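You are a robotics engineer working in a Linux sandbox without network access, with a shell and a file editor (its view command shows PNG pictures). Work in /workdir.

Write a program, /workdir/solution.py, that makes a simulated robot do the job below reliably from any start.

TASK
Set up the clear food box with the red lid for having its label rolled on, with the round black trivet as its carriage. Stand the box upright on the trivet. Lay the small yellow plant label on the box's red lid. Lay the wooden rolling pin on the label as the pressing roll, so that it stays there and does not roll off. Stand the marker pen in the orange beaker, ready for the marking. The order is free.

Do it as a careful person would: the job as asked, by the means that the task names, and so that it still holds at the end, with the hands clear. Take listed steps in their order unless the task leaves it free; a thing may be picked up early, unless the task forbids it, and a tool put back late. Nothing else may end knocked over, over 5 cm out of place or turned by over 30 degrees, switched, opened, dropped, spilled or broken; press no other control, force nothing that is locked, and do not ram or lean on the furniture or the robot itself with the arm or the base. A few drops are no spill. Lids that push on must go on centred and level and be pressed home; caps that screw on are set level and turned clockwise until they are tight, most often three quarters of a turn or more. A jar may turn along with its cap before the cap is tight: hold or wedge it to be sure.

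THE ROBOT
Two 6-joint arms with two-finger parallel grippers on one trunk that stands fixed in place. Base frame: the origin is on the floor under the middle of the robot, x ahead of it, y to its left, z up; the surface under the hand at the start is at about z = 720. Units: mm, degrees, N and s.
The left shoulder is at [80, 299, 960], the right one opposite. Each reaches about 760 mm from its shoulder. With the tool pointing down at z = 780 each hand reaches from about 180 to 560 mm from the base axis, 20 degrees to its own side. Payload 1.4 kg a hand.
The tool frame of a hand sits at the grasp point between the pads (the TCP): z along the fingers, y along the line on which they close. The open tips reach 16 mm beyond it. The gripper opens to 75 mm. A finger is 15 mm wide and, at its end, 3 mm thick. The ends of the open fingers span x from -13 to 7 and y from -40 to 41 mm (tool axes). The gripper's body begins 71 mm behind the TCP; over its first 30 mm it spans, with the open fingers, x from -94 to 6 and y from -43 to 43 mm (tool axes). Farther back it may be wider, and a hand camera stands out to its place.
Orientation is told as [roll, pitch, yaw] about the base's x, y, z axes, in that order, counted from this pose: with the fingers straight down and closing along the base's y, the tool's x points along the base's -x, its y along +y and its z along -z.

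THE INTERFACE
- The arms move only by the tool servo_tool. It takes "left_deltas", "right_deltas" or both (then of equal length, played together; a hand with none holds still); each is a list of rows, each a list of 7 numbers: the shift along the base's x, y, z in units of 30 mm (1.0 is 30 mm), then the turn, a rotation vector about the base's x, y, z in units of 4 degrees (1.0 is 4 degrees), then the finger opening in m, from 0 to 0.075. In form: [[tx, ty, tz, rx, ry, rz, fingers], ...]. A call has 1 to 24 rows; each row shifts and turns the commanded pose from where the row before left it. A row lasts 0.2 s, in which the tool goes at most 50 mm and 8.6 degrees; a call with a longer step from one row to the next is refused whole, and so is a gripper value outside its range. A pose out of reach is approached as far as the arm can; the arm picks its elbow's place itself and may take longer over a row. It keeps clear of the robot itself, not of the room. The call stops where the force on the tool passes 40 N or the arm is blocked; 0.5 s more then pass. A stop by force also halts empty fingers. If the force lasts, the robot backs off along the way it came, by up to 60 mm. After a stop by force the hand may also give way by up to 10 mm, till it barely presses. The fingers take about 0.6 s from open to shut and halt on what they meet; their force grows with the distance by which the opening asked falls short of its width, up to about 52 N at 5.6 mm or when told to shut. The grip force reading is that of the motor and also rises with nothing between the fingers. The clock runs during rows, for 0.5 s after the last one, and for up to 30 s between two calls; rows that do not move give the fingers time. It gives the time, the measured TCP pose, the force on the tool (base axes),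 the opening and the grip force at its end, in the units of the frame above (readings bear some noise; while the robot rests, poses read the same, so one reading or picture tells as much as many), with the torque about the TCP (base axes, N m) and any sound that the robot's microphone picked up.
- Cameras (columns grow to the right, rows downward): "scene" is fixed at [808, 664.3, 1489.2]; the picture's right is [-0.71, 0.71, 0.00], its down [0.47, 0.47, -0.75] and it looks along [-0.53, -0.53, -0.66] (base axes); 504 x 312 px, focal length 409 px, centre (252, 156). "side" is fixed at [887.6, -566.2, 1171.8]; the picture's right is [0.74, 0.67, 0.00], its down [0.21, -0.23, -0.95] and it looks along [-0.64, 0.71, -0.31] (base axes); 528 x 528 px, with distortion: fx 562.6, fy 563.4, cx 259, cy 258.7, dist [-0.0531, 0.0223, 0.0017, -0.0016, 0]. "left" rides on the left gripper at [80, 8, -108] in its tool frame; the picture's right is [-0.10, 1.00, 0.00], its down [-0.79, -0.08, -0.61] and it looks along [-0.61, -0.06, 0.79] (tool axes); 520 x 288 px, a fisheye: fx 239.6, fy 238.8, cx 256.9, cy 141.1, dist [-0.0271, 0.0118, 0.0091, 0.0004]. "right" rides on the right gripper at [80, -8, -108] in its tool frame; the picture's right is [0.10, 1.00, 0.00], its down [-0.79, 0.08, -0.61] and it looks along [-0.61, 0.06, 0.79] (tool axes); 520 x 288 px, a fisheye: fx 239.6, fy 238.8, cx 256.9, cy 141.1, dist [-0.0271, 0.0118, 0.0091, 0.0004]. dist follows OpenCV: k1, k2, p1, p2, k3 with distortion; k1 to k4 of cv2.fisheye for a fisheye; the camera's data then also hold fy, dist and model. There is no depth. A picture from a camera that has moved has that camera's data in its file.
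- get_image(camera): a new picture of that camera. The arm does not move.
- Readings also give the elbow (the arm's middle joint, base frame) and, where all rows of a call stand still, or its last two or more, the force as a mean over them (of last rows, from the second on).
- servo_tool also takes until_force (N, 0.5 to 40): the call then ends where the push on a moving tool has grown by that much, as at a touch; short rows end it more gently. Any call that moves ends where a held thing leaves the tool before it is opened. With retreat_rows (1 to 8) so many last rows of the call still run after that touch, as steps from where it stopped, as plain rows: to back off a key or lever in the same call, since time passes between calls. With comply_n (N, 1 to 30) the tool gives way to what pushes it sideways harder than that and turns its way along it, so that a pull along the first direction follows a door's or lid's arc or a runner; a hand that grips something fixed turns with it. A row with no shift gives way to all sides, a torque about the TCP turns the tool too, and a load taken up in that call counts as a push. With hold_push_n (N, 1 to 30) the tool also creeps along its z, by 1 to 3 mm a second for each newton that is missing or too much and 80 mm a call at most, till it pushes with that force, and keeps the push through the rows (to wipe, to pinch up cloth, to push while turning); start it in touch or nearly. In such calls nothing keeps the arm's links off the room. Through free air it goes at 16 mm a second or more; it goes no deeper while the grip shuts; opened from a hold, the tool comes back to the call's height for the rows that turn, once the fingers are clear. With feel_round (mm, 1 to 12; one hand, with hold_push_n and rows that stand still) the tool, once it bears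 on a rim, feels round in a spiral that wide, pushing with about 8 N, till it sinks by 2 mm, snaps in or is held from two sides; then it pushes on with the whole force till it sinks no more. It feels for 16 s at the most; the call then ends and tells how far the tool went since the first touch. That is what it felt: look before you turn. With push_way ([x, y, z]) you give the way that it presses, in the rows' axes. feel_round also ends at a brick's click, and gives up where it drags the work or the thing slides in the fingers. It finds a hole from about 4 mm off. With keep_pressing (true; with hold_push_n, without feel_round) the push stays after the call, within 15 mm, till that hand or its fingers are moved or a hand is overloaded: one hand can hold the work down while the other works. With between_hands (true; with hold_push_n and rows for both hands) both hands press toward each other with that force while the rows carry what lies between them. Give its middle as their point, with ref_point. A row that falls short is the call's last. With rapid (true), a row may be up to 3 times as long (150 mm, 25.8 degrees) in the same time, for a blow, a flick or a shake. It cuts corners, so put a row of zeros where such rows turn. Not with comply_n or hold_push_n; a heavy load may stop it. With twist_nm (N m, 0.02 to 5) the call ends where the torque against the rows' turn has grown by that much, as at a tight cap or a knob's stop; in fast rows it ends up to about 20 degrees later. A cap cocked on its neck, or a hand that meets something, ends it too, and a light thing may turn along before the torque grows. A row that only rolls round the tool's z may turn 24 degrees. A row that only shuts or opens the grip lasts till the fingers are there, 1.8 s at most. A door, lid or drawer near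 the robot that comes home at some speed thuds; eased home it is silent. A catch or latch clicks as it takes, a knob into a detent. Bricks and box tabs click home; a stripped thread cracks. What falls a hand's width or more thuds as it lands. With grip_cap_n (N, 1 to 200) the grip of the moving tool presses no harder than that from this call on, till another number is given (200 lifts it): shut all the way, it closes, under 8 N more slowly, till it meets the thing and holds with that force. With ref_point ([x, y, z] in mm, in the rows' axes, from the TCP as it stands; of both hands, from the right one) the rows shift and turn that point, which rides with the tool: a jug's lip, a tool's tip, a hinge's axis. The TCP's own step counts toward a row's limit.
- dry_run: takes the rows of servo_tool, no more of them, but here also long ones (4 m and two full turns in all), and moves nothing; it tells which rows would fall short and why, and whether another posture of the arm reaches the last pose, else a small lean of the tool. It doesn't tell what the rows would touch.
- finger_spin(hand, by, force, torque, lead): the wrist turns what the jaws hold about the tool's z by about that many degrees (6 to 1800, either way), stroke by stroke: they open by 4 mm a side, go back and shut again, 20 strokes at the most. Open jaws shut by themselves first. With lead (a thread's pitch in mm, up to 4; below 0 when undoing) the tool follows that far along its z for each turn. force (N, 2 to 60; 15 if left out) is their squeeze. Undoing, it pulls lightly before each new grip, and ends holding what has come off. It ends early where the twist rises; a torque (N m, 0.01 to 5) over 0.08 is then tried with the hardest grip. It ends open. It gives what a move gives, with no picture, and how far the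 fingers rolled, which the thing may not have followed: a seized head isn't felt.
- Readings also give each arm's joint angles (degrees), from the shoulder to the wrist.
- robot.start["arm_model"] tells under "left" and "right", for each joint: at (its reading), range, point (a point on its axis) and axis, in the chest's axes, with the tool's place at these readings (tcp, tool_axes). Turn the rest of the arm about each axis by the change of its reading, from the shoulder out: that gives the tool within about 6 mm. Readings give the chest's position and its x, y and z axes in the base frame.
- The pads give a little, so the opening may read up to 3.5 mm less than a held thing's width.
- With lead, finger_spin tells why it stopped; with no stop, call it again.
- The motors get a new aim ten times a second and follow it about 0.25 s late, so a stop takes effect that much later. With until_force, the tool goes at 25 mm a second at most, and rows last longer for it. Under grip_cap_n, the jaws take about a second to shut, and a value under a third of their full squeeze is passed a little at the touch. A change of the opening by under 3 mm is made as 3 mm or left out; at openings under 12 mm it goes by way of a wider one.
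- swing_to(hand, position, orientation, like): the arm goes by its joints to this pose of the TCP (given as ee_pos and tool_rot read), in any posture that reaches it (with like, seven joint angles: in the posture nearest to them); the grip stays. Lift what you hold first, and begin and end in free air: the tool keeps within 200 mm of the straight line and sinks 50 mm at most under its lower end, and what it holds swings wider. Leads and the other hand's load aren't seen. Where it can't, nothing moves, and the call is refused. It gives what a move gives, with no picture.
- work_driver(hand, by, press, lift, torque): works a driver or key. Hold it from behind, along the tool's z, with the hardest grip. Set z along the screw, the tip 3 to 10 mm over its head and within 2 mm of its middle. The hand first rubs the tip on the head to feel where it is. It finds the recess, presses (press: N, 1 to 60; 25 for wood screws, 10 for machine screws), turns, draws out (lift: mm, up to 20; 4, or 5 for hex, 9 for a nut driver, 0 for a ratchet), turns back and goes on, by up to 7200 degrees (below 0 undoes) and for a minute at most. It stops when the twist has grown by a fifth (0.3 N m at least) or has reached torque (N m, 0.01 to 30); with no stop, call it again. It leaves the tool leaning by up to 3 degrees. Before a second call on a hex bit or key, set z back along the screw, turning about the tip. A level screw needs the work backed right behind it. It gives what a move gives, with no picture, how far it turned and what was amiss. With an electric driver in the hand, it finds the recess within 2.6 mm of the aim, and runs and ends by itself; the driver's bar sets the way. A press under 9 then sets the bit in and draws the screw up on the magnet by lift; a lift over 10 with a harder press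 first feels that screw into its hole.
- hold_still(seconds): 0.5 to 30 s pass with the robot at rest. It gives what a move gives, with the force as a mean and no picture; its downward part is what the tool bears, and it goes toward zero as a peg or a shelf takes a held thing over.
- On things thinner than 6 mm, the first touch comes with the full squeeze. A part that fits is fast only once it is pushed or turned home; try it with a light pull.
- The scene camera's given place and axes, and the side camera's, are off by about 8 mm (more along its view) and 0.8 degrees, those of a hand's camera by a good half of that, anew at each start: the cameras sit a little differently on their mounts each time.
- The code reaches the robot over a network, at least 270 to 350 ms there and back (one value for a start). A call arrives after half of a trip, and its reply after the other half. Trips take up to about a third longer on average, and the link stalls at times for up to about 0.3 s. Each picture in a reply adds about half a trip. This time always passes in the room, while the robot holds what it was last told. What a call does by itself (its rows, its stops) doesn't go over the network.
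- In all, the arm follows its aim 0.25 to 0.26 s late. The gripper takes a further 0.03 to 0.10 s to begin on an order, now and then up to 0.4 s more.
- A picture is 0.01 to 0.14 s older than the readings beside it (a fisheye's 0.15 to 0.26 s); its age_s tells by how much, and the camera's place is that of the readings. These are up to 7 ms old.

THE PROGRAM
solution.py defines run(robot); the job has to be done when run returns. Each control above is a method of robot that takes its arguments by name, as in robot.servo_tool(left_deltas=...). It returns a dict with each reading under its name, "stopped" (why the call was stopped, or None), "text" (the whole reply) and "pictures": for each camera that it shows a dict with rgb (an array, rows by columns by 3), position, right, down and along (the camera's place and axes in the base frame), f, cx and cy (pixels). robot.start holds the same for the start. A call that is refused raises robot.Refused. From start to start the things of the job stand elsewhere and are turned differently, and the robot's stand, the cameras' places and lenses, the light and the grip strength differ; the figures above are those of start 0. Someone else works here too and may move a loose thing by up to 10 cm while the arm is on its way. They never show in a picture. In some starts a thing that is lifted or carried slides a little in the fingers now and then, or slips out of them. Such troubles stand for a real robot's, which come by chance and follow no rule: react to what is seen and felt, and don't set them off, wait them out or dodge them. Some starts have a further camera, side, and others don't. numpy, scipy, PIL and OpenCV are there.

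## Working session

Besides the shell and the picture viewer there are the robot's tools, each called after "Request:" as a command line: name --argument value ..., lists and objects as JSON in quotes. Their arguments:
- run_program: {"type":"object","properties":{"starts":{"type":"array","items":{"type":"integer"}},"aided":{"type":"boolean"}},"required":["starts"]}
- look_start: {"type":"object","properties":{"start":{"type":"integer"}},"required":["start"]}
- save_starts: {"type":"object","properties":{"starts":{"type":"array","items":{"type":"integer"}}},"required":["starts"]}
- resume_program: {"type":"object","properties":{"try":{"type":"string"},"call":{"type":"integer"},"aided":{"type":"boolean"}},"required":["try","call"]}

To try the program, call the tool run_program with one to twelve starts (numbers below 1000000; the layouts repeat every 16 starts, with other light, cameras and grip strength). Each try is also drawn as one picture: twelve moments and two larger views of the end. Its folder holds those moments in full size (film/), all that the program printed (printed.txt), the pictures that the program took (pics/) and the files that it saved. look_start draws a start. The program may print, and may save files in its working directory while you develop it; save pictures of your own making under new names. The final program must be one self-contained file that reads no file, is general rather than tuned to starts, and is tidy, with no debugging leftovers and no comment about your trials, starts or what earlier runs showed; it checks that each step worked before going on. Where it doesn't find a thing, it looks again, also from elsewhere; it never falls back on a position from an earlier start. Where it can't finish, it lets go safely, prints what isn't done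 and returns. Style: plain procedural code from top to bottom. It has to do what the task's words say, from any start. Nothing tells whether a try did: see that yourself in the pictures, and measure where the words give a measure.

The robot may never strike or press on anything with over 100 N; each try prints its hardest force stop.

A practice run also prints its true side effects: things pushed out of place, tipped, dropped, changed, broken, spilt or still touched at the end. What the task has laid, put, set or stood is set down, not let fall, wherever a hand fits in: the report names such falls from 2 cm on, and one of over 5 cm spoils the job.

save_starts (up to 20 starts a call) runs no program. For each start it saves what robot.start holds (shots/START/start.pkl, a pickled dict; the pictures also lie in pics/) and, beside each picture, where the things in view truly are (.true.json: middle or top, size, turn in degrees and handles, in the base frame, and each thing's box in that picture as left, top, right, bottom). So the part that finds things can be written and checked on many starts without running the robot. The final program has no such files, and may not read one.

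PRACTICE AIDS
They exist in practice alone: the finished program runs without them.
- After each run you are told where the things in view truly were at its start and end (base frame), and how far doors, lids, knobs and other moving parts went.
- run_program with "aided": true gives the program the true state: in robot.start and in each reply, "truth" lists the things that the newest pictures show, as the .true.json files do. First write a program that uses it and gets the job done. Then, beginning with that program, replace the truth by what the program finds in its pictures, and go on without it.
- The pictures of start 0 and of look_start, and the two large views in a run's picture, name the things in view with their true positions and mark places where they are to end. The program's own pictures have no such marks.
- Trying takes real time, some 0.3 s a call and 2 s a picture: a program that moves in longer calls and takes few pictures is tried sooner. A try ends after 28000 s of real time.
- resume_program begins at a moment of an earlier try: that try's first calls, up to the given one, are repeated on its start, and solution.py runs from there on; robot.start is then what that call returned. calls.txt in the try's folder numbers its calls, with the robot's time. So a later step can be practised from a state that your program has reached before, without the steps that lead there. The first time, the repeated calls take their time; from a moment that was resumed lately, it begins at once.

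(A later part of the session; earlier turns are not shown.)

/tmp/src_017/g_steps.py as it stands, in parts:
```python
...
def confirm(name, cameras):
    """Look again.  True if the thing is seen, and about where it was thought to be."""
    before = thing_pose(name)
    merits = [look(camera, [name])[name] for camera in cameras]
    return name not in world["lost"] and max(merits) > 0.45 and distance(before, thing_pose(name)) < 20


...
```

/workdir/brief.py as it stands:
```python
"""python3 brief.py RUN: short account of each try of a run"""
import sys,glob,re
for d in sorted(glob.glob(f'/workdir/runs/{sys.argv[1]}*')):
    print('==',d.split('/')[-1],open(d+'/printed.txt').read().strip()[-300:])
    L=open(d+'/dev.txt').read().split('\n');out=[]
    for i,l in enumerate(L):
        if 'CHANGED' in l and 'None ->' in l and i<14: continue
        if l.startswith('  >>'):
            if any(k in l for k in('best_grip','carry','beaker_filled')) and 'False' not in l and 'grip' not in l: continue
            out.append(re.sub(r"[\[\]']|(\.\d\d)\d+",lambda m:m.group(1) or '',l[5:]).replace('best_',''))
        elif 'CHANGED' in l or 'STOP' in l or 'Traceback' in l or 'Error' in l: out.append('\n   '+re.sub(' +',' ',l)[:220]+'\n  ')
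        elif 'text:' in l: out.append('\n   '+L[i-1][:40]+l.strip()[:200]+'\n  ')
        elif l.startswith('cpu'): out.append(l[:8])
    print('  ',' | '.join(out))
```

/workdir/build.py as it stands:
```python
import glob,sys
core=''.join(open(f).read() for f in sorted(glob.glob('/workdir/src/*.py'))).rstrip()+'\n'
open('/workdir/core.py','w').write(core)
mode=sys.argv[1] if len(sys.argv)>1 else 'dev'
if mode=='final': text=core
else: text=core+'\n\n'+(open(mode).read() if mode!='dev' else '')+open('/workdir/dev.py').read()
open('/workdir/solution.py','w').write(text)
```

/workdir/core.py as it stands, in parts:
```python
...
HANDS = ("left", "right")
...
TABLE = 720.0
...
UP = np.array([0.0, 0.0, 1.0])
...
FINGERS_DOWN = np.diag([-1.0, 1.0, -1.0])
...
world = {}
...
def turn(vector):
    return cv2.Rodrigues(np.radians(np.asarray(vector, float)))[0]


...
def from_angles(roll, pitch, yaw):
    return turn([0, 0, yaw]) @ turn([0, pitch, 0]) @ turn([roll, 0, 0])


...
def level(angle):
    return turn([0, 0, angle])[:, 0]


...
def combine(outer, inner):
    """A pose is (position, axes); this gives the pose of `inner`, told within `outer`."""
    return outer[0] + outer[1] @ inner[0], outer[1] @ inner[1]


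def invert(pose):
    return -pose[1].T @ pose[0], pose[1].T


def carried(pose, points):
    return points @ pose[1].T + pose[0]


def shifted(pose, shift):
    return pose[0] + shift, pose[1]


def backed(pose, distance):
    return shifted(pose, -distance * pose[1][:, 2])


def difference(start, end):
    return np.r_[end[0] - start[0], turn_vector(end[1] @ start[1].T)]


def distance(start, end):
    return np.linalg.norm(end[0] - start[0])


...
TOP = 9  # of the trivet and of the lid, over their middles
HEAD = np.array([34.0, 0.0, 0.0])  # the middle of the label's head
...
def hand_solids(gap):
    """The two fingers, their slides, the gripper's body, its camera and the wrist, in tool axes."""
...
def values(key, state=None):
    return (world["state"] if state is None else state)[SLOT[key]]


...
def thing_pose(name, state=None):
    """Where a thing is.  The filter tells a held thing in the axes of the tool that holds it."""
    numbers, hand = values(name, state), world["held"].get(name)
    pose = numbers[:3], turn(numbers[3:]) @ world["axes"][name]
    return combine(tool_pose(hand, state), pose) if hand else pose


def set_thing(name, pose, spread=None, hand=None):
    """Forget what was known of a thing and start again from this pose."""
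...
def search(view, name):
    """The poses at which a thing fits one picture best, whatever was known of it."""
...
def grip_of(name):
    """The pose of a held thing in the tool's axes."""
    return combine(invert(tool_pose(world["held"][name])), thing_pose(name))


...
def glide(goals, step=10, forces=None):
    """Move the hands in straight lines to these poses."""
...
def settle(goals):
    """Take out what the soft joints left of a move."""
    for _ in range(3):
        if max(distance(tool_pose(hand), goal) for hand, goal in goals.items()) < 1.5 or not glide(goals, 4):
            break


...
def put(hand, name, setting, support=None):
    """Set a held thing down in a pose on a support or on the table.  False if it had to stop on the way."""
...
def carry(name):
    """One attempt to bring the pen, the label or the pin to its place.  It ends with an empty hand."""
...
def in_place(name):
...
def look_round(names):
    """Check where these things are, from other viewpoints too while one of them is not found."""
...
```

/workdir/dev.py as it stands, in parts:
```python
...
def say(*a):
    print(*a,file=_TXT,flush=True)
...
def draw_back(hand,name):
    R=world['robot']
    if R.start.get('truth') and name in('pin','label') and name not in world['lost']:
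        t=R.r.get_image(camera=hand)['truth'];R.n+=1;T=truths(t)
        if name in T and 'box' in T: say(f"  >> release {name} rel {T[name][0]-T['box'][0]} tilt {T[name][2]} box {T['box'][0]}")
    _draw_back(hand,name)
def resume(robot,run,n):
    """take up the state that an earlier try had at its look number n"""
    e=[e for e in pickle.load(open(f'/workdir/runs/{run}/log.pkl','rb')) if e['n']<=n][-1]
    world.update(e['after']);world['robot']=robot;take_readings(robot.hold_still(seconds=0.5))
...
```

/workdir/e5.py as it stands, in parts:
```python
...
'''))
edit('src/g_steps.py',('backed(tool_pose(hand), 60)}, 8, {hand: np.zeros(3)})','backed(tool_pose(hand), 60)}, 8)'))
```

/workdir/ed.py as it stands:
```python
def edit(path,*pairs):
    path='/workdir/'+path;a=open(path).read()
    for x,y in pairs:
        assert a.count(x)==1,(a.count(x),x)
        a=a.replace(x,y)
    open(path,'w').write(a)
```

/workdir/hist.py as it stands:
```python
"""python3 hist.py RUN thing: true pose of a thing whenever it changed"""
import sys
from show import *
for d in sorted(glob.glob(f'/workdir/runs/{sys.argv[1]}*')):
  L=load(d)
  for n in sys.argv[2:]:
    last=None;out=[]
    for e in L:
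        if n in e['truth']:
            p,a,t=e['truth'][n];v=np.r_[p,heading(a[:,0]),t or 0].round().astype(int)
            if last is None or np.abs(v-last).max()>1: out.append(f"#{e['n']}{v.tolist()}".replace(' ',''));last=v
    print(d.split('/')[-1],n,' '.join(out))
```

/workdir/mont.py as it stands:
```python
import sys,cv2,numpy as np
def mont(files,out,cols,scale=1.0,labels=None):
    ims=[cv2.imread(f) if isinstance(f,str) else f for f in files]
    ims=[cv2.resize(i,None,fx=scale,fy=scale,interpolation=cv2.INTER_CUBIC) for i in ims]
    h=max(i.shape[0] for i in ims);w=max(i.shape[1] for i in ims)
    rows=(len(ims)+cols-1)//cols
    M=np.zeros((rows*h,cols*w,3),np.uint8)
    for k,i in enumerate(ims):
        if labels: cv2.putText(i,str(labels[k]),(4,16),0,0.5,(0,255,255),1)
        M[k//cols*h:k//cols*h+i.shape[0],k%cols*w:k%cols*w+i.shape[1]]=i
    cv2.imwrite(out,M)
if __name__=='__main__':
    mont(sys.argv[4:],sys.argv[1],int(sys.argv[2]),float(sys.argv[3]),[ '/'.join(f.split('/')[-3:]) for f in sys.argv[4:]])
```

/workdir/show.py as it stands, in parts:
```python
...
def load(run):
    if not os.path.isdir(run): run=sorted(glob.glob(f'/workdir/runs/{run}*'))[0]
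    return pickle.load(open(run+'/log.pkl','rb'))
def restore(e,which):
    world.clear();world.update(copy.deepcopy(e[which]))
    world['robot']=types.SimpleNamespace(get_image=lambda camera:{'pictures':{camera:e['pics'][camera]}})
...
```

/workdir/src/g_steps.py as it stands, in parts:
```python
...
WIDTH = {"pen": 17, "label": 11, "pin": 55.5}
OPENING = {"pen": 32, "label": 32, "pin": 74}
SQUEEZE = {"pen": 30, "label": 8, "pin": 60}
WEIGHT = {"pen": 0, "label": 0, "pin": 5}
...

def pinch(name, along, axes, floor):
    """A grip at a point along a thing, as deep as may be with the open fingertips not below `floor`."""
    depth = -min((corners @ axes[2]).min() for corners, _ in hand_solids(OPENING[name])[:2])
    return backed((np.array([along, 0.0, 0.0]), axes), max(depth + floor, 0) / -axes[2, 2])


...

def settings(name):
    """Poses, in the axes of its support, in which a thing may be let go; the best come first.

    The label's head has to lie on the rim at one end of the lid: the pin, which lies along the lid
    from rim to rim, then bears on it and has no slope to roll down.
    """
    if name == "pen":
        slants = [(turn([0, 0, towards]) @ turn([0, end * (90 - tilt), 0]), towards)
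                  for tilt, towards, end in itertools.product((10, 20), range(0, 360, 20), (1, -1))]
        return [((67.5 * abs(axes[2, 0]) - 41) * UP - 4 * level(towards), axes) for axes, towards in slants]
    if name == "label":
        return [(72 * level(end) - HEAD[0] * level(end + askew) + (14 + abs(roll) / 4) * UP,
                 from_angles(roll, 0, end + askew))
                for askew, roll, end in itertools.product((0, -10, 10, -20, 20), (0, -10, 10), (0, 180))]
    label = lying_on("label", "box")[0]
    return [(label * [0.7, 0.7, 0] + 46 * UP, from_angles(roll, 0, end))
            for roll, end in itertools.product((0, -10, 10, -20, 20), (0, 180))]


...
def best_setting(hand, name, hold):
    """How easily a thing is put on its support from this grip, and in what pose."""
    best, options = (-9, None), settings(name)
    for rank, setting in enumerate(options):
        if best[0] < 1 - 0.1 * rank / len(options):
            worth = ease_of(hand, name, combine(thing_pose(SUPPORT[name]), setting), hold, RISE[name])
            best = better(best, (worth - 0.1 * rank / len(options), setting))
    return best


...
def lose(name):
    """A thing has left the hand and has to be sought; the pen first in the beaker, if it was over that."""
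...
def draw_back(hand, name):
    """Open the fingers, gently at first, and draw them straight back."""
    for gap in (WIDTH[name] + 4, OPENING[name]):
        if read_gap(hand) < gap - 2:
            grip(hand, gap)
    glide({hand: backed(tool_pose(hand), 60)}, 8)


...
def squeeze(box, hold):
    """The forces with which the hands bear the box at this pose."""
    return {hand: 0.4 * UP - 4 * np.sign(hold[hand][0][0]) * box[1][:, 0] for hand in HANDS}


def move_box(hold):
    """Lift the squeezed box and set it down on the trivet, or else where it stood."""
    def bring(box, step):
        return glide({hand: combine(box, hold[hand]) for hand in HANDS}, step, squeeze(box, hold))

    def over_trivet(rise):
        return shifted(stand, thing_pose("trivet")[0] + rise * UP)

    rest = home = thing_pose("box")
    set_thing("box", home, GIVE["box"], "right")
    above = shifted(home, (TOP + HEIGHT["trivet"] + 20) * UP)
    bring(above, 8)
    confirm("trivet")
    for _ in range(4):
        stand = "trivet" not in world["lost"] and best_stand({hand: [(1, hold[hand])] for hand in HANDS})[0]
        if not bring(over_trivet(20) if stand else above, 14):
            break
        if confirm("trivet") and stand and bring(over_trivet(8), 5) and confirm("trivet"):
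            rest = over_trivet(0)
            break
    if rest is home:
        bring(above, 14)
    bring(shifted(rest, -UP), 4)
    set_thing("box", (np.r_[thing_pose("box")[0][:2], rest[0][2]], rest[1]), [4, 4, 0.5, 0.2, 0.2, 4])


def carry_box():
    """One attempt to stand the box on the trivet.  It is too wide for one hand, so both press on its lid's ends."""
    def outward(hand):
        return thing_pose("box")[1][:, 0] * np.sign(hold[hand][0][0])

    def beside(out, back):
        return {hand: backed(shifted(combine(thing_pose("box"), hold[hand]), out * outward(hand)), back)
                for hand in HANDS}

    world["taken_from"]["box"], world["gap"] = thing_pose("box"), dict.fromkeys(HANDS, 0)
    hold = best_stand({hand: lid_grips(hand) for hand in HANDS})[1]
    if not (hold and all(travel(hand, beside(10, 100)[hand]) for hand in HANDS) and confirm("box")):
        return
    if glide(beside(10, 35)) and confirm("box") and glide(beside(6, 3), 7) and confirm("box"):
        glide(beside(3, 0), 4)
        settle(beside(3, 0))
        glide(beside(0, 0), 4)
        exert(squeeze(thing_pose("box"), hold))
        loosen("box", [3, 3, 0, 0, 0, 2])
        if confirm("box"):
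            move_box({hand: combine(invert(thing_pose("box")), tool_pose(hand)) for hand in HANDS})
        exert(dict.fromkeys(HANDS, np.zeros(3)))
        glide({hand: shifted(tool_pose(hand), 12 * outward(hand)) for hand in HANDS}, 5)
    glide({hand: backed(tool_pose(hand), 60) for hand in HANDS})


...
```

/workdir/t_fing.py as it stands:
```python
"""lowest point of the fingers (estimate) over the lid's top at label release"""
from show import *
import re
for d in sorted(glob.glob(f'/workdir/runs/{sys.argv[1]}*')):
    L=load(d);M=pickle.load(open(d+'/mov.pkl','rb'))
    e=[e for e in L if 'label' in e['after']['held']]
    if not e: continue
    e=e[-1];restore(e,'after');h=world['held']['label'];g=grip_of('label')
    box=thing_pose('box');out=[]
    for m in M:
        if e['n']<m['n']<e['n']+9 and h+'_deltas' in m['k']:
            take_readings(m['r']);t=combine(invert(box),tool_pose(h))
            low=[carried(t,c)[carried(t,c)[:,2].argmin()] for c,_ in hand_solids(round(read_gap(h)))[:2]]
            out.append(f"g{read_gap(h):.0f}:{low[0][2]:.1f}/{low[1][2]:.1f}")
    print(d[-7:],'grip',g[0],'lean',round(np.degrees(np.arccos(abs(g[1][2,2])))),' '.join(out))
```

```bash
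cd /workdir && cat > t_lag.py <<'EOF'
from show import *
import re
for d in sorted(sum((glob.glob(f'/workdir/runs/{a}*') for a in sys.argv[1:]),[])):
    M=pickle.load(open(d+'/mov.pkl','rb'));T=open(d+'/dev.txt').read();out=[];prev=None
    for m in M:
        l=re.search(rf"^#{m['n']} t=\d+ (\S+)",T,re.M).group(1)
        if 'bring' in l or l.startswith('exert<carry_box') and 'bring' not in last:
            s=''
            for h in HANDS:
                a=prev['aim'][h]
                for row in m['k'][h+'_deltas']: a=(a[0]+30*np.array(row[:3]),turn(4*np.array(row[3:6]))@a[1])
                r=(np.array(m['r'][h+'_ee_pos']),from_angles(*m['r'][h+'_tool_rot'])@FINGERS_DOWN);x=difference(r,a)
                s+=f"{h[0]}{np.linalg.norm(x[:3]):.0f}/{np.linalg.norm(x[3:]):.0f}"
            out.append(s+'!'*bool(m['r']['stopped']))
        prev=m;last=l
    print(d.split('/')[-1],' '.join(out))
EOF
python3 t_lag.py 018 021 024; grep -h -o "STOP.*" runs/*/dev.txt | sed 's/row [0-9]*//' | sort | uniq -c
```

```text
018_start11 l29/5r20/3 l48/7r20/3 l30/6r21/3 l25/5r21/4 l29/5r22/5
018_start12 l27/5r21/4 l39/6r21/4 l25/5r26/4 l20/5r23/5 l20/5r22/5
018_start13 l30/5r25/4 l44/7r29/4 l29/6r26/4 l23/5r26/5 l26/5r24/5
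018_start2 l34/6r19/4 l37/6r23/4 l24/5r21/4 l21/5r22/5 l27/5r24/5
018_start5 l35/6r22/4 l46/7r23/4 l29/6r23/4 l23/5r23/5 l28/5r21/5
018_start9 l26/5r18/3 l38/7r20/4 l19/4r21/4 l14/3r20/4 l18/3r19/4
021_start1 l31/6r24/5 l47/7r22/4 l35/7r24/4 l27/6r25/4 l29/6r23/5
021_start13 l30/6r24/4 l44/7r28/4 l27/5r27/4 l23/5r28/5 l25/5r27/5
021_start4 l32/6r22/4 l45/7r23/4 l27/5r24/4 l22/5r24/4 l25/6r23/4
021_start9 l27/5r18/4 l39/7r20/4 l19/4r21/4 l17/4r22/5 l21/4r22/5
024_start16 l26/5r20/4 l38/6r22/4 l24/5r22/4 l19/5r25/6 l20/4r23/5
024_start19 l32/6r19/4 l45/7r19/4 l29/6r21/4 l24/6r22/5 l28/6r21/5
024_start22 l29/6r21/4 l41/7r23/4 l25/5r25/5 l23/5r26/6 l26/6r22/5
024_start23 l47/8r33/6 l70/11r41/7! l6/1r7/2 l14/2r11/2 l12/2r10/2 l31/5r23/4 l47/6r23/3 l30/5r22/3 l30/5r22/3 l26/5r18/3 l27/5r18/4
024_start24 l28/5r21/4 l40/6r23/4 l20/4r21/3 l17/4r21/4 l20/4r21/5
024_start26 l32/6r24/4 l47/7r26/4 l32/6r26/4 l24/5r29/5 l27/5r28/6
024_start30 l28/5r21/4 l43/7r22/4 l27/6r26/5 l22/5r25/5 l23/5r22/5
024_start31 l33/6r25/4 l48/7r26/4 l35/7r25/4 l29/6r26/5 l32/6r26/5
      3 STOP stopped in  (left hand): the arm was blocked (hand on something outside); the commanded pose is now the measured one 
      6 STOP stopped in  (left hand): the held thing left the tool; the commanded pose is now the measured one 
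      2 STOP stopped in  (right hand): the force on the tool passed its limit at 41 N (the readings are from after the stop); the commanded pose is now the measured one 
      1 STOP stopped in  (right hand): the held thing left the tool; the commanded pose is now the measured one 
```

```bash
cd /workdir && grep -l "arm was blocked" runs/*/dev.txt; cat > t_lag2.py <<'EOF'
from show import *
mx=[]
for d in sorted(glob.glob('/workdir/runs/0*/mov.pkl')):
    try: M=pickle.load(open(d,'rb'))
    except Exception: continue
    prev=None
    for m in M:
        if prev and 'aim' in m:
            for h in HANDS:
                if h+'_deltas' not in m['k']: continue
                a=prev['aim'][h];rows=m['k'][h+'_deltas']
                st=m['r']['stopped']
                if st and 'blocked' in st:
                    import re;rows=rows[:int(re.search(r'row (\d+)',st).group(1))]
                for row in rows: a=(a[0]+30*np.array(row[:3]),turn(4*np.array(row[3:6]))@a[1])
                r=(np.array(m['r'][h+'_ee_pos']),from_angles(*m['r'][h+'_tool_rot'])@FINGERS_DOWN);x=difference(r,a)
                if st and 'blocked' in st: print(d.split('/')[-2],m['n'],h,x,len(m['k'][h+'_deltas']),st[:40])
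                elif not st: mx.append((round(np.linalg.norm(x[:3])),round(np.linalg.norm(x[3:])),d.split('/')[-2],m['n']))
        prev=m
print(sorted(mx)[-12:]);print(sorted(mx,key=lambda a:a[1])[-6:])
EOF
python3 t_lag2.py; cat x_box.py | head -60
```

```text
runs/009_start11/dev.txt
runs/013_start11/dev.txt
runs/024_start23/dev.txt
013_start11 36 left [ -5.4 -40.5  52.2  -9.9  -2.7  -2.7] 10 stopped in row 10 (left hand): the arm w
013_start11 36 right [-2.1 30.  13.2  6.   0.7  1. ] 10 stopped in row 10 (left hand): the arm w
024_start23 216 left [ -8.2 -46.7  51.4  -8.9  -3.9  -5.6] 9 stopped in row 9 (left hand): the arm wa
024_start23 216 right [-1.  36.  20.3  7.2 -0.2  1.7] 9 stopped in row 9 (left hand): the arm wa
[(47, 7, '021_start1', 119), (47, 7, '021_start1', 274), (47, 7, '024_start26', 118), (47, 8, '024_start23', 209), (48, 2, '014_start2', 28), (48, 7, '018_start11', 192), (48, 7, '024_start31', 118), (48, 7, '024_start31', 280), (52, 8, '018_start13', 282), (52, 8, '021_start13', 368), (54, 3, '014_start2', 29), (58, 8, '011_start11', 41)]
[(45, 7, '024_start31', 281), (58, 8, '011_start11', 41), (41, 8, '013_start11', 31), (52, 8, '018_start13', 282), (52, 8, '021_start13', 368), (47, 8, '024_start23', 209)]
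def box_holds(hand):
    out = 1 if hand == "left" else -1
    box = thing_pose("box")
    end = np.sign(box[1][1, 0]) * out
    for lean in (0,15,30,45):
        for sideways in (24,):
            axes = leaning(90*np.sign(box[1][1, 0])*-1, lean, -out*sideways)
            yield np.array([end*89,0,-6]) - axes @ [-3,0,9], axes, (lean,sideways)

def run(robot):
    begin(robot)
    for hand in HANDS: park(hand)
    for camera in world["fixed"] + list(HANDS): look(camera)
    world["stands"].append((thing_pose("label"), LABEL_STAND))
    box = thing_pose("box")
    goal = (thing_pose("trivet")[0] + [0, 0, 9 + 59.5], box[1])
    holds = {}
    for hand in HANDS:
        around = obstacles(["box"])
        rated = [(ease(hand, [backed(combine(p, h[:2]),b) for p,b in ((box,0),(box,100), (shifted(box, 35 * UP),0), (shifted(goal, 17 * UP),0), (goal,0))], 0, around), h) for h in box_holds(hand)]
        say(hand, [(round(float(w), 2), h[2]) for w, h in rated])
        holds[hand] = max(rated, key=lambda r: r[0]-.002*r[1][2][1])[1][:2]
    def at(hand, out, back):
        box = thing_pose("box")
        pose = combine(box, holds[hand])
        return backed(shifted(pose, out * box[1][:, 0] * np.sign(holds[hand][0][0])), back)
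    def miss(goals): say('   miss',[difference(tool_pose(h),g) for h,g in goals.items()])
    for hand in HANDS:
        world["gap"][hand] = 0
        g=at(hand, 10, 100);say(travel(hand, g));miss({hand:g})
        look(hand)
    look("scene")
    goals={hand: at(hand, 10, 35) for hand in HANDS};glide(goals);miss(goals)
    for hand in HANDS: look(hand)
    goals = {hand: at(hand, 5, 0) for hand in HANDS}
    glide(goals,step=8);miss(goals); settle(goals);miss(goals)
    for hand in HANDS: look(hand)
    goals = {hand: at(hand, 0, 0) for hand in HANDS}
    glide(goals,step=4);miss(goals)
    exert({hand: -5 * box[1][:, 0] * np.sign(holds[hand][0][0])+0.4*UP for hand in HANDS});miss(goals)
    loosen("box",[3,3,1,1,1,2])
    for camera in list(HANDS): look(camera)
    box = thing_pose("box")
    rel={hand: combine(invert(box),tool_pose(hand)) for hand in HANDS}
    say([rel[h][0]-holds[h][0] for h in HANDS])
    set_thing("box",thing_pose("box"),[3]*6,"right")
    SLIDE[:]=[2,1,2,2,2,2]
    def bring(pose,step): 
        goals={hand: combine(pose,rel[hand]) for hand in HANDS};glide(goals,step=step);miss(goals)
        for camera in list(HANDS)[::-1]: look(camera)
        say('box',difference(pose,thing_pose("box")),_T['box'][2],[combine(invert(thing_pose("box")),tool_pose(h))[0]-rel[h][0] for h in HANDS])
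    bring(shifted(box,45*UP),8)
    bring((thing_pose("trivet")[0]+(68.5+25)*UP,box[1]),15)
    bring((thing_pose("trivet")[0]+(68.5-2)*UP,box[1]),4)
    goals={hand:tool_pose(hand) for hand in HANDS}
    exert(dict.fromkeys(HANDS,np.zeros(3)));miss(goals)
    set_thing("box",(np.r_[thing_pose("box")[0][:2],thing_pose("trivet")[0][2]+68.5],box[1]),[4,4,.5,.2,.2,4])
    goals={hand: shifted(tool_pose(hand), 12 * box[1][:, 0] * np.sign(holds[hand][0][0])) for hand in HANDS}
    glide(goals,step=5) or glide(goals,step=5);miss(goals)
    glide({hand: backed(tool_pose(hand), 80) for hand in HANDS})
```

```bash
cd /workdir && cat > t_span.py <<'EOF'
from show import *
for d in sorted(sum((glob.glob(f'/workdir/runs/{a}*') for a in sys.argv[1:]),[])):
    L=load(d);out=[]
    for e in L:
        if e['before']['force']['left'].any() and e['before']['force']['right'].any():
            for w in('before','after'):
                restore(e,w);out.append(distance(*map(tool_pose,HANDS)))
    print(d.split('/')[-1],np.round(np.array(out)-out[1]).astype(int))
EOF
python3 t_span.py 018 021 024
```

```text
018_start11 [-2  0  0  1  0  3  3  4]
018_start12 [-2  0  0  0  3  2  2  2]
018_start13 [-3  0  0  1 -1  1  0  0]
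018_start2 [-2  0  0  1 -3  2  2  3]
018_start5 [-4  0  0  1 -2  3  2  2]
018_start9 [-4  0  0  0 -5  1  1  1]
021_start1 [-5  0  1  0 -5  1  1  1]
021_start13 [-3  0  0  1 -1  2  1  1]
021_start4 [-3  0  0  1  1  1  2  1]
021_start9 [-3  0  0  1 -5  4  4  5]
024_start16 [-3  0  0  0 -2  2  2  2]
024_start19 [-2  0 -1  0 -1  3  2  3]
024_start22 [-3  0  0  0  1  3  2  2]
024_start23 [ -3   0 -51 -59  -7  -5  -5  -4  -4  -4   0  -3  -4  -3]
024_start24 [-3  0  0  0 -9  3  3  4]
024_start26 [-3  0  0  0  0  4  4  4]
024_start30 [-3  0  0  1  3  2  2  2]
024_start31 [-4  0  0  1  0  3  4  4]
```

```bash
cd /workdir && cat > e6.py <<'EOF'
from ed import edit
edit('src/g_steps.py',
('''SQUEEZE = {''','''# The openings by which a thing is let go: small ones, lest a finger nudge it or drag the box.
LET_GO = {"pen": (21, 32), "label": (16,), "pin": (60, 74)}
SQUEEZE = {'''),
('''def pinch(name, along, axes, floor):
    """A grip at a point along a thing, as deep as may be with the open fingertips not below `floor`."""
    depth = -min((corners @ axes[2]).min() for corners, _ in hand_solids(OPENING[name])[:2])
    return backed((np.array([along, 0.0, 0.0]), axes), max(depth + floor, 0) / -axes[2, 2])
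''','''def tip_height(tool, gap):
    return min(carried(tool, corners)[:, 2].min() for corners, _ in hand_solids(gap)[:2])


def pinch(name, along, axes, floor):
    """A grip at a point along a thing, as deep as may be with the open fingertips not below `floor`."""
    tool = np.array([along, 0.0, 0.0]), axes
    return backed(tool, max(floor - tip_height(tool, OPENING[name]), 0) / -axes[2, 2])
'''),
('''def settings(name):
    """Poses, in the axes of its support, in which a thing may be let go; the best come first.
''','''def settings(name, hold):
    """Poses, in the axes of its support, in which a thing may be let go from this grip; the best come first.
'''),
('''        return [(72 * level(end) - HEAD[0] * level(end + askew) + (14 + abs(roll) / 4) * UP,
                 from_angles(roll, 0, end + askew))
                for askew, roll, end in itertools.product((0, -10, 10, -20, 20), (0, -10, 10), (0, 180))]
''','''        poses = [(72 * level(end) - HEAD[0] * level(end + askew), from_angles(roll, 0, end + askew))
                 for askew, roll, end in itertools.product((0, -10, 10, -20, 20), (0, -10, 10), (0, 180))]
        return [shifted(pose, (TOP - min(tip_height(combine(pose, hold), 16), -5)) * UP) for pose in poses]
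'''),
('options = (-9, None), settings(name)','options = (-9, None), settings(name, hold)'),
('''    """Open the fingers, gently at first, and draw them straight back."""
    for gap in (WIDTH[name] + 4, OPENING[name]):
''','''    """Open the fingers and draw them straight back."""
    for gap in LET_GO[name]:
'''),
('''    def bring(box, step):
        return glide({hand: combine(box, hold[hand]) for hand in HANDS}, step, squeeze(box, hold))
''','''    def squeezed():
        return world["force"]["left"].any() and distance(*map(tool_pose, HANDS)) > distance(*hold.values()) - 20

    def bring(box, step):
        goals = {hand: combine(box, hold[hand]) for hand in HANDS}
        return squeezed() and glide(goals, step, squeeze(box, hold)) and squeezed()
'''),
('''    bring(shifted(rest, -UP), 4)
    set_thing("box", (np.r_[thing_pose("box")[0][:2], rest[0][2]], rest[1]), [4, 4, 0.5, 0.2, 0.2, 4])
''','''    if bring(shifted(rest, -UP), 4):
        set_thing("box", (np.r_[thing_pose("box")[0][:2], rest[0][2]], rest[1]), [4, 4, 0.5, 0.2, 0.2, 4])
    else:
        lose("box")
'''),
('''    if glide(beside(10, 35)) and confirm("box") and glide(beside(6, 3), 7) and confirm("box"):
        glide(beside(3, 0), 4)
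        settle(beside(3, 0))
''','''    if glide(beside(10, 35)) and confirm("box") and glide(beside(9, 2), 7) and confirm("box"):
        settle(beside(7, 0))
'''))
EOF
python3 e6.py && python3 build.py dev && grep -n "OPEN\b" src/*.py
```

```text
src/a_head.py:20:OPEN = 75.0
src/c_filter.py:24:                 gap=dict.fromkeys(HANDS, OPEN), lead=dict.fromkeys(HANDS, np.zeros(6)),
```

Request:
run_program --starts '[35,39,40,42,47,33,45,27]' --aided true

```text
start 35: the program ran to its end; ended at 454 s after 293 calls; force stops 0; side effects: none; picture: runs/025_start35/film.png
truly, at the start (base frame, mm): food box middle [440.0, -252.0, 750.0], turned -90.0 degrees; trivet middle [450.0, -72.0, 729.0], turned -90.0 degrees; plant label middle [550.0, 88.0, 813.0], turned -90.0 degrees; lid middle [440.0, -252.0, 779.0], turned -90.0 degrees; rolling pin middle [286.0, -141.0, 748.0], turned -94.0 degrees; marker pen middle [356.0, 202.0, 729.0], turned -6.0 degrees; orange beaker middle [466.0, 344.0, 778.0], turned 93.0 degrees; tumbler middle [550.0, 88.0, 766.0], turned -90.0 degrees
truly, at the end (base frame, mm): food box middle [455.0, -72.0, 768.0], turned -89.0 degrees; trivet middle [450.0, -72.0, 729.0], turned -90.0 degrees; plant label middle [452.0, -110.0, 806.0], turned -177.0 degrees; lid middle [455.0, -72.0, 797.0], turned -89.0 degrees; rolling pin middle [448.0, -100.0, 835.0], turned -89.0 degrees; marker pen middle [472.0, 355.0, 789.0], turned 67.0 degrees; orange beaker middle [466.0, 344.0, 778.0], turned 93.0 degrees; measuring jug middle [650.0, -412.0, 792.0], turned -110.0 degrees; tumbler middle [550.0, 88.0, 766.0], turned -90.0 degrees; hand scoop middle [665.0, -247.0, 741.0], turned -4.0 degrees;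 blue canister cap middle [759.0, 263.0, 907.0], turned -87.0 degrees
truly, parts that move: kitchen scale tare button slides from 0 (shut) to 2 (open) mm: -0 at the start, -0 to -0 on the way, -0 at the end
Done.

start 39: the program ran to its end; ended at 435 s after 291 calls; force stops 0; side effects: none; picture: runs/025_start39/film.png
truly, at the start (base frame, mm): food box middle [530.0, -240.0, 750.0], turned -90.0 degrees; trivet middle [540.0, -60.0, 729.0], turned -90.0 degrees; plant label middle [640.0, 100.0, 813.0], turned -90.0 degrees; lid middle [530.0, -240.0, 779.0], turned -90.0 degrees; rolling pin middle [378.0, 22.0, 748.0], turned -97.0 degrees; marker pen middle [476.0, 182.0, 729.0], turned 71.0 degrees; orange beaker middle [635.0, 212.0, 778.0], turned 114.0 degrees; tumbler middle [640.0, 100.0, 766.0], turned -90.0 degrees
truly, at the end (base frame, mm): food box middle [542.0, -63.0, 768.0], turned -89.0 degrees; trivet middle [540.0, -60.0, 729.0], turned -90.0 degrees; plant label middle [533.0, -95.0, 806.0], turned -158.0 degrees; lid middle [542.0, -63.0, 797.0], turned -89.0 degrees; rolling pin middle [547.0, -87.0, 835.0], turned -88.0 degrees; marker pen middle [648.0, 217.0, 789.0], turned 20.0 degrees; orange beaker middle [636.0, 212.0, 778.0], turned 114.0 degrees; tumbler middle [640.0, 100.0, 766.0], turned -90.0 degrees
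truly, parts that move: kitchen scale tare button slides from 0 (shut) to 2 (open) mm: -0 at the start, -0 to -0 on the way, -0 at the end
Done.

start 40: the program ran to its end; ended at 430 s after 294 calls; force stops 0; side effects: none; picture: runs/025_start40/film.png
truly, at the start (base frame, mm): food box middle [490.0, -176.0, 750.0], turned -90.0 degrees; trivet middle [500.0, 4.0, 729.0], turned -90.0 degrees; plant label middle [600.0, 164.0, 813.0], turned -90.0 degrees; lid middle [490.0, -176.0, 779.0], turned -90.0 degrees; rolling pin middle [350.0, 14.0, 748.0], turned -90.0 degrees; marker pen middle [455.0, 304.0, 729.0], turned -116.0 degrees; orange beaker middle [638.0, 279.0, 778.0], turned 176.0 degrees; measuring jug middle [700.0, -337.0, 792.0], turned -110.0 degrees; hand scoop middle [715.0, -171.0, 741.0], turned -4.0 degrees; tumbler middle [600.0, 164.0, 766.0], turned -90.0 degrees
truly, at the end (base frame, mm): food box middle [507.0, 7.0, 768.0], turned -91.0 degrees; trivet middle [500.0, 4.0, 729.0], turned -90.0 degrees; plant label middle [505.0, -31.0, 806.0], turned 180.0 degrees; lid middle [507.0, 7.0, 797.0], turned -91.0 degrees; rolling pin middle [508.0, -21.0, 835.0], turned -92.0 degrees; marker pen middle [644.0, 266.0, 789.0], turned -49.0 degrees; orange beaker middle [638.0, 279.0, 778.0], turned 176.0 degrees; measuring jug middle [700.0, -337.0, 792.0], turned -110.0 degrees; tumbler middle [600.0, 164.0, 766.0], turned -90.0 degrees
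truly, parts that move: kitchen scale tare button slides from 0 (shut) to 2 (open) mm: -0 at the start, -0 to -0 on the way, -0 at the end
Done.

start 42: the program ran to its end; ended at 446 s after 298 calls; force stops 0; side effects: none; picture: runs/025_start42/film.png
truly, at the start (base frame, mm): food box middle [540.0, -169.0, 750.0], turned -90.0 degrees; trivet middle [541.0, 28.0, 729.0], turned -89.0 degrees; plant label middle [650.0, 171.0, 813.0], turned -90.0 degrees; lid middle [540.0, -169.0, 779.0], turned -90.0 degrees; rolling pin middle [381.0, -15.0, 748.0], turned -93.0 degrees; marker pen middle [495.0, 215.0, 729.0], turned -70.0 degrees; orange beaker middle [628.0, 312.0, 778.0], turned 64.0 degrees
truly, at the end (base frame, mm): food box middle [543.0, 28.0, 768.0], turned -89.0 degrees; trivet middle [541.0, 28.0, 729.0], turned -89.0 degrees; plant label middle [538.0, -8.0, 806.0], turned -169.0 degrees; lid middle [543.0, 28.0, 797.0], turned -89.0 degrees; rolling pin middle [538.0, 2.0, 835.0], turned -89.0 degrees; marker pen middle [641.0, 309.0, 789.0], turned 6.0 degrees; orange beaker middle [630.0, 312.0, 778.0], turned 64.0 degrees; tumbler middle [650.0, 171.0, 766.0], turned -90.0 degrees
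truly, parts that move: kitchen scale tare button slides from 0 (shut) to 2 (open) mm: -0 at the start, -0 to -0 on the way, -0 at the end
Done.

start 47: the program ran to its end; ended at 443 s after 301 calls; force stops 0; side effects: none; picture: runs/025_start47/film.png
truly, at the start (base frame, mm): food box middle [540.0, -177.0, 750.0], turned -90.0 degrees; trivet middle [550.0, 3.0, 729.0], turned -90.0 degrees; plant label middle [650.0, 163.0, 813.0], turned -90.0 degrees; lid middle [540.0, -177.0, 779.0], turned -90.0 degrees; rolling pin middle [385.0, 48.0, 748.0], turned -94.0 degrees; marker pen middle [519.0, 210.0, 729.0], turned 64.0 degrees; orange beaker middle [676.0, 283.0, 778.0], turned 83.0 degrees
truly, at the end (base frame, mm): food box middle [552.0, 1.0, 768.0], turned -92.0 degrees; trivet middle [550.0, 3.0, 729.0], turned -90.0 degrees; plant label middle [538.0, -36.0, 806.0], turned -161.0 degrees; lid middle [552.0, 0.0, 797.0], turned -92.0 degrees; rolling pin middle [542.0, -21.0, 835.0], turned -92.0 degrees; marker pen middle [687.0, 279.0, 789.0], turned -30.0 degrees; orange beaker middle [676.0, 283.0, 778.0], turned 83.0 degrees; tumbler middle [650.0, 163.0, 766.0], turned -90.0 degrees
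truly, parts that move: kitchen scale tare button slides from 0 (shut) to 2 (open) mm: -0 at the start, -0 to -0 on the way, -0 at the end
Done.

start 33: the program ran to its end; ended at 450 s after 298 calls; force stops 0; side effects: none; picture: runs/025_start33/film.png
truly, at the start (base frame, mm): food box middle [490.0, -222.0, 750.0], turned -90.0 degrees; trivet middle [545.0, -37.0, 729.0], turned 1.0 degrees; plant label middle [600.0, 118.0, 813.0], turned -90.0 degrees; lid middle [490.0, -222.0, 779.0], turned -90.0 degrees; rolling pin middle [387.0, -118.0, 748.0], turned 88.0 degrees; marker pen middle [361.0, 196.0, 729.0], turned 59.0 degrees; orange beaker middle [527.0, 321.0, 778.0], turned -53.0 degrees; tumbler middle [600.0, 118.0, 766.0], turned -90.0 degrees
truly, at the end (base frame, mm): food box middle [550.0, -36.0, 768.0], turned -73.0 degrees; trivet middle [545.0, -37.0, 729.0], turned 1.0 degrees; plant label middle [548.0, -75.0, 806.0], turned -144.0 degrees; lid middle [550.0, -36.0, 797.0], turned -73.0 degrees; rolling pin middle [550.0, -63.0, 835.0], turned -74.0 degrees; marker pen middle [542.0, 316.0, 790.0], turned 152.0 degrees; orange beaker middle [528.0, 321.0, 778.0], turned -53.0 degrees; measuring jug middle [700.0, -382.0, 792.0], turned -110.0 degrees; tumbler middle [600.0, 118.0, 766.0], turned -90.0 degrees
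truly, parts that move: kitchen scale tare button slides from 0 (shut) to 2 (open) mm: -0 at the start, -0 to -0 on the way, -0 at the end
Done.

start 45: the program ran to its end; ended at 530 s after 366 calls; force stops 0; side effects: none; picture: runs/025_start45/film.png
truly, at the start (base frame, mm): food box middle [540.0, -186.0, 750.0], turned -90.0 degrees; trivet middle [550.0, -6.0, 729.0], turned -90.0 degrees; plant label middle [650.0, 154.0, 813.0], turned -90.0 degrees; lid middle [540.0, -186.0, 779.0], turned -90.0 degrees; rolling pin middle [381.0, 75.0, 748.0], turned 92.0 degrees; marker pen middle [521.0, 251.0, 729.0], turned -149.0 degrees; orange beaker middle [673.0, 272.0, 778.0], turned 53.0 degrees
truly, at the end (base frame, mm): food box middle [554.0, -7.0, 768.0], turned -92.0 degrees; trivet middle [550.0, -6.0, 729.0], turned -90.0 degrees; plant label middle [541.0, -45.0, 806.0], turned -161.0 degrees; lid middle [554.0, -7.0, 797.0], turned -92.0 degrees; rolling pin middle [555.0, -35.0, 835.0], turned 87.0 degrees; marker pen middle [681.0, 265.0, 789.0], turned -32.0 degrees; orange beaker middle [673.0, 272.0, 778.0], turned 53.0 degrees; tumbler middle [650.0, 154.0, 766.0], turned -90.0 degrees
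truly, parts that move: kitchen scale tare button slides from 0 (shut) to 2 (open) mm: -0 at the start, -0 to -0 on the way, -0 at the end
Done.

start 27: the program ran to its end; ended at 543 s after 365 calls; force stops 0; side effects: none; picture: runs/025_start27/film.png
truly, at the start (base frame, mm): food box middle [473.0, -290.0, 750.0], turned -90.0 degrees; trivet middle [483.0, -110.0, 729.0], turned -90.0 degrees; plant label middle [583.0, 50.0, 813.0], turned -90.0 degrees; lid middle [473.0, -290.0, 779.0], turned -90.0 degrees; rolling pin middle [333.0, -100.0, 748.0], turned -90.0 degrees; marker pen middle [407.0, 88.0, 729.0], turned -111.0 degrees; orange beaker middle [438.0, 268.0, 778.0], turned -154.0 degrees; tumbler middle [583.0, 50.0, 766.0], turned -90.0 degrees
truly, at the end (base frame, mm): food box middle [488.0, -114.0, 768.0], turned -92.0 degrees; trivet middle [483.0, -110.0, 729.0], turned -90.0 degrees; plant label middle [475.0, -151.0, 806.0], turned -162.0 degrees; lid middle [488.0, -114.0, 797.0], turned -92.0 degrees; rolling pin middle [477.0, -138.0, 834.0], turned -93.0 degrees; marker pen middle [451.0, 259.0, 790.0], turned 139.0 degrees; orange beaker middle [439.0, 267.0, 778.0], turned -154.0 degrees; measuring jug middle [683.0, -450.0, 792.0], turned -110.0 degrees; tumbler middle [583.0, 50.0, 766.0], turned -90.0 degrees; hand scoop middle [698.0, -285.0, 741.0], turned -4.0 degrees
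truly, parts that move: kitchen scale tare button slides from 0 (shut) to 2 (open) mm: -0 at the start, -0 to -0 on the way, -0 at the end
Done.
```

```bash
cd /workdir; python3 brief.py 025 | sed 's/| grip [a-z]* [0-9]*s [a-z]* //g; s/left, //g; s/right, //g' | cut -c1-700; python3 t_fing.py 025 | cut -c1-120; python3 t_lag.py 025; python3 hist.py 025 box | awk '{print $1,$(NF-1),$NF}'
```

```text
== 025_start27 Done.
   grip pen 0s right | take pen 8s True | setting pen 0s -2.05 | better_rest right 6s 433.8  60.3 729.1 | put pen 6s True | take pen 8s True | setting pen 0s 0.78 | put pen, beaker 11s True | take label 7s True | setting label 0s 0.87 | put label, box 6s True | release label rel -13. -37.  15. tilt 10 box  488. -114.  797. | take pin 8s True | setting pin 0s 0.98 | put pin, box 8s True | release pin rel  -8. -25.  38. tilt 10 box  488. -114.  797. | cpu 134.
== 025_start33 Done.
   grip pen 3s left | take pen 8s True | setting pen 0s 0.88 | put pen, beaker 10s True | take label 8s True | setting label 0s 0.64 | put label, box 6s True | release label rel  -1. -39.  15. tilt 10 box 549. -36. 797. | take pin 7s True | setting pin 0s 0.91 | put pin, box 8s True | release pin rel  -1. -28.  37. tilt 20 box 550. -36. 798. | cpu 91.4
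== 025_start35 Done.
   grip pen 2s left | take pen 7s True | setting pen 0s 0.84 | put pen, beaker 10s True | take label 8s True | setting label 0s 0.97 | put label, box 9s True | release label rel   1. -39.  15. tilt 10 box 455. -73. 797. | take pin 7s True | setting pin 0s 0.98 | put pin, box 8s True | release pin rel  -3. -28.  38. tilt 11 box 455. -72. 797. | cpu 118.
== 025_start39 Done.
   grip pen 1s left | take pen 9s True | setting pen 0s 0.89 | put pen, beaker 8s True | take label 7s True | setting label 0s 0.80 | 
    check label 0s CHANGED [530.4 -88.3 872.3] -> [531.4 -90.6 872.5] [-1,6,-1]
   | put label, box 8s True | release label rel -10. -33.  17. tilt 9 box 543. -63. 797. | take pin 8s True | setting pin 0s 0.94 | put pin, box 7s True | release pin rel  -4. -27.  41. tilt 18 box 543. -63. 797. | cpu 87.4
== 025_start40 Done.
   grip pen 3s left | take pen 8s True | setting pen 0s 0.99 | put pen, beaker 10s True | take label 7s True | setting label 0s 0.98 | put label, box 7s True | release label rel  -3. -38.  16. tilt 10 box 508.   7. 797. | take pin 9s True | setting pin 0s 0.94 | put pin, box 9s True | release pin rel  -1. -27.  38. tilt 16 box 508.   6. 797. | cpu 117.
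== 025_start42 Done.
   grip pen 1s left | take pen 8s True | setting pen 0s 0.81 | put pen, beaker 10s True | take label 7s True | setting label 0s 0.94 | put label, box 8s True | release label rel  -6. -36.  18. tilt 10 box 543.  28. 797. | take pin 8s True | setting pin 0s 0.98 | put pin, box 8s True | release pin rel  -1. -27.  37. tilt 9 box 543.  28. 798. | cpu 116.
== 025_start45 Done.
   grip pen 0s left | take pen 8s True | setting pen 0s -2.26 | better_rest left 4s 529.3 250.7 729.1 | put pen 7s True | take pen 8s True | setting pen 0s 0.90 | put pen, beaker 15s True | take label 7s True | setting label 0s 0.90 | put label, box 7s True | release label rel -12. -38.  22. tilt 11 box 554.  -6. 797. | take pin 8s True | setting pin 0s 0.98 | put pin, box 7s True | release pin rel  -7. -28.  38. tilt 13 box 554.  -7. 798. | cpu 138.
== 025_start47 Done.
   grip pen 1s left | take pen 7s True | setting pen 0s 0.89 | put pen, beaker 9s True | take label 7s True | setting label 0s 0.90 | put label, box 6s True | release label rel -12. -38.  16. tilt 10 box 552.   1. 797. | take pin 8s True | setting pin 0s 0.98 | put pin, box 7s True | release pin rel  -6. -23.  38. tilt 12 box 551.   1. 798. | cpu 109.
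start27 grip [ 1.9 -0.2 13.5] lean 40 g10:12.1/9.9 g10:12.0/9.9 g16:12.4/9.3 g16:46.5/43.5 g16:164.0/163.4 g16:173.9/174
start33 grip [ 1.4 -0.2 12.4] lean 40 g10:10.5/8.4 g10:11.1/8.9 g10:11.3/9.1 g10:11.3/9.2 g16:12.1/8.9 g16:51.6/48.5 g16
start35 grip [ 3.1  0.1 11.8] lean 29 g10:12.0/9.6 g16:9.5/6.0 g16:49.3/46.1 g16:174.0/173.8 g16:179.7/179.7
start39 grip [-1.4  0.1 14.8] lean 37 g10:9.4/7.4 g10:9.6/7.7 g10:11.3/9.2 g16:12.5/9.5 g16:49.8/47.0 g16:167.9/167.6 g1
start40 grip [ 0.1 -0.3 12. ] lean 41 g10:11.3/9.1 g10:11.3/9.0 g10:11.8/9.5 g16:12.4/8.9 g16:54.4/51.1 g16:179.3/179.2 
start42 grip [-2.4 -0.1 11.6] lean 40 g10:9.3/7.1 g10:9.4/7.2 g10:11.0/8.8 g10:10.2/8.0 g16:11.0/7.8 g16:55.9/52.6 g16:1
start45 grip [-5.1 -0.1 10.3] lean 40 g10:11.4/9.2 g10:10.9/8.6 g10:12.0/9.8 g10:12.7/10.4 g16:14.0/10.6 g16:57.2/53.8 g
start47 grip [ 1.4 -0.2 12.8] lean 40 g10:10.5/8.5 g10:11.3/9.2 g16:11.2/8.1 g16:50.4/47.3 g16:169.2/169.2 g16:171.8/171
025_start27 l28/5r20/4 l45/7r20/3 l33/7r20/4 l30/6r21/4 l31/7r20/5
025_start33 l30/5r20/4 l46/7r20/4 l36/7r22/4 l27/6r27/5 l30/6r29/5
025_start35 l30/6r20/4 l47/7r19/4 l30/6r21/4 l22/5r20/5 l23/5r21/5
025_start39 l32/6r25/4 l49/7r26/4 l34/7r27/5 l31/6r23/5 l30/6r25/6
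025_start40 l28/5r20/4 l42/6r24/4 l21/4r20/3 l19/4r23/5 l23/5r23/5
025_start42 l29/5r24/4 l44/6r27/4 l30/6r25/4 l24/5r27/5 l24/5r27/5
025_start45 l29/5r24/4 l45/7r25/4 l28/5r24/4 l24/5r25/5 l28/5r24/5
025_start47 l30/5r23/4 l45/7r25/4 l33/6r22/3 l26/6r22/3 l29/6r22/4
025_start27 #208[486,-111,806,-93,4] #221[489,-113,797,-93,0]
025_start33 #141[550,-37,806,-76,7] #153[550,-35,797,-74,0]
025_start35 #141[452,-74,808,-94,5] #153[456,-72,797,-90,0]
025_start39 #152[544,-62,797,-89,0] #291[542,-63,797,-89,0]
025_start40 #138[506,5,807,-89,2] #150[508,7,797,-91,0]
025_start42 #140[542,26,805,-91,5] #152[543,28,797,-89,0]
025_start45 #206[553,-7,809,-92,3] #218[554,-6,797,-92,0]
025_start47 #141[552,2,807,-92,7] #153[552,1,797,-92,0]
```

```bash
cd /workdir && grep -n -B3 "take \['left', 'label'\]" runs/025_start47/dev.txt | cut -c1-150; python3 - <<'EOF'
import json,glob
for f in glob.glob('shots/15/pics/*scene*.true.json'):
    for t in json.load(open(f))['things']:
        if 'label' in t['name'] or 'tumbler' in t['name']: print(t)
EOF
cat > x_lab.py <<'EOF'
def run(robot):
    resume(robot,'025_start47',188)
    hand='left'
    pose=(np.array([500,230,730.]),turn([0,0,20]))
    pose=shifted(pose,(TABLE+3-tip_height(combine(pose,invert(grip_of('label'))),16))*UP)
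    say(put(hand,'label',pose));draw_back(hand,'label');lose('label')
    for k in range(3):
        look_round(['label'])
        say('label',thing_pose('label')[0],_T.get('label'))
        if in_place('label'): break
        carry('label')
EOF
```

```text
90-#180 t=276 exert<take<g<carry  8 l [649.3 167.3 823.6] F[ 1.3 -0.5  0.1] gap 10.2 g21  
91-#181 t=278 glide<take<g<carry  9 l [647.7 168.  868.1] F[ 1.   0.  -2.5] gap 10.2 g21  
92-#187 look 2s box:0.78[5,-1,0] trivet:0.84[6,-1,-1] beaker:0.81[6,0,-1] label*:0.74[7,0,-1] pin:0.79[5,-4,0]
93:  >> take ['left', 'label'] 7s True
{'name': 'plant label', 'centre': [650.0, 163.0, 813.0], 'size': [62.0, 105.0, 2.0], 'yaw': -90.0, 'tilt': 0, 'foot_top_z': [812.0, 814.0], 'box': [215, 220, 266, 262]}
```

```bash
cd /workdir && sed -i 's/188/187/' x_lab.py && python3 build.py x_lab.py
```

```text
(no output)
```

Request:
resume_program --try "025_start47" --call 187 --aided true

```text
start 47: the program ran to its end; ended at 340 s after 42 calls; force stops 0; side effects: none; picture: runs/026_start47/film.png
truly, at the start (base frame, mm): food box middle [540.0, -177.0, 750.0], turned -90.0 degrees; trivet middle [550.0, 3.0, 729.0], turned -90.0 degrees; plant label middle [650.0, 163.0, 813.0], turned -90.0 degrees; lid middle [540.0, -177.0, 779.0], turned -90.0 degrees; rolling pin middle [385.0, 48.0, 748.0], turned -94.0 degrees; marker pen middle [519.0, 210.0, 729.0], turned 64.0 degrees; orange beaker middle [676.0, 283.0, 778.0], turned 83.0 degrees
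truly, at the end (base frame, mm): food box middle [552.0, 1.0, 768.0], turned -92.0 degrees; trivet middle [550.0, 3.0, 729.0], turned -90.0 degrees; plant label middle [495.0, 230.0, 721.0], turned -70.0 degrees; lid middle [552.0, 1.0, 797.0], turned -92.0 degrees; rolling pin middle [385.0, 48.0, 748.0], turned -94.0 degrees; marker pen middle [687.0, 279.0, 789.0], turned -30.0 degrees; orange beaker middle [676.0, 283.0, 778.0], turned 83.0 degrees; tumbler middle [650.0, 163.0, 766.0], turned -90.0 degrees
truly, parts that move: kitchen scale tare button slides from 0 (shut) to 2 (open) mm: -0 at the start, -0 to -0 on the way, -0 at the end
```

```bash
cd /workdir && sed 's/  */ /g' runs/026_start47/dev.txt | cut -c1-170 | tail -22
```

```text
#27 t=320 glide<draw_back<draw_back 13 l [453.8 217.9 781.6] F[ 5. -1.2 -2.9] gap 15.8 g0 
#28 t=324 travel<park<look_round 18 l [339.2 338.9 987.9] F[ 0.1 -0.7 -2.2] gap 15.8 g0 
#34 look 2s box:0.85[5,-1,1] trivet:0.89[6,-1,-1] beaker:0.83[6,0,-1] pin:0.83[5,-4,0]
 check label 4s CHANGED None -> [500.9 229.4 721.1] [6,-1,0]
label [500.9 229.4 721.1] (array([495., 230., 721.]), array([[ 0.9, -0.3, 0. ],
 [ 0.3, 0.9, 0. ],
 [ 0. , 0. , 1. ]]), 0)
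 >> best_grip ['label'] 0s None
 >> carry ['label'] 0s None
#38 look 2s box:0.85[5,-2,1] trivet:0.86[6,-2,-1] beaker:0.84[6,0,-1] label:0.92[6,-1,0] pin:0.83[5,-4,0]
label [501. 229.3 721.1] (array([495., 230., 721.]), array([[ 0.9, -0.3, 0. ],
 [ 0.3, 0.9, 0. ],
 [ 0. , 0. , 1. ]]), 0)
 >> best_grip ['label'] 0s None
 >> carry ['label'] 0s None
#42 look 2s box:0.85[5,-2,1] trivet:0.89[6,-2,-1] beaker:0.84[6,-1,-1] label:0.83[6,-1,0] pin:0.82[5,-4,0]
label [501.1 229.1 721.2] (array([495., 230., 721.]), array([[ 0.9, -0.3, 0. ],
 [ 0.3, 0.9, 0. ],
 [ 0. , 0. , 1. ]]), 0)
 >> best_grip ['label'] 0s None
 >> carry ['label'] 0s None
cpu 18.263818944
```

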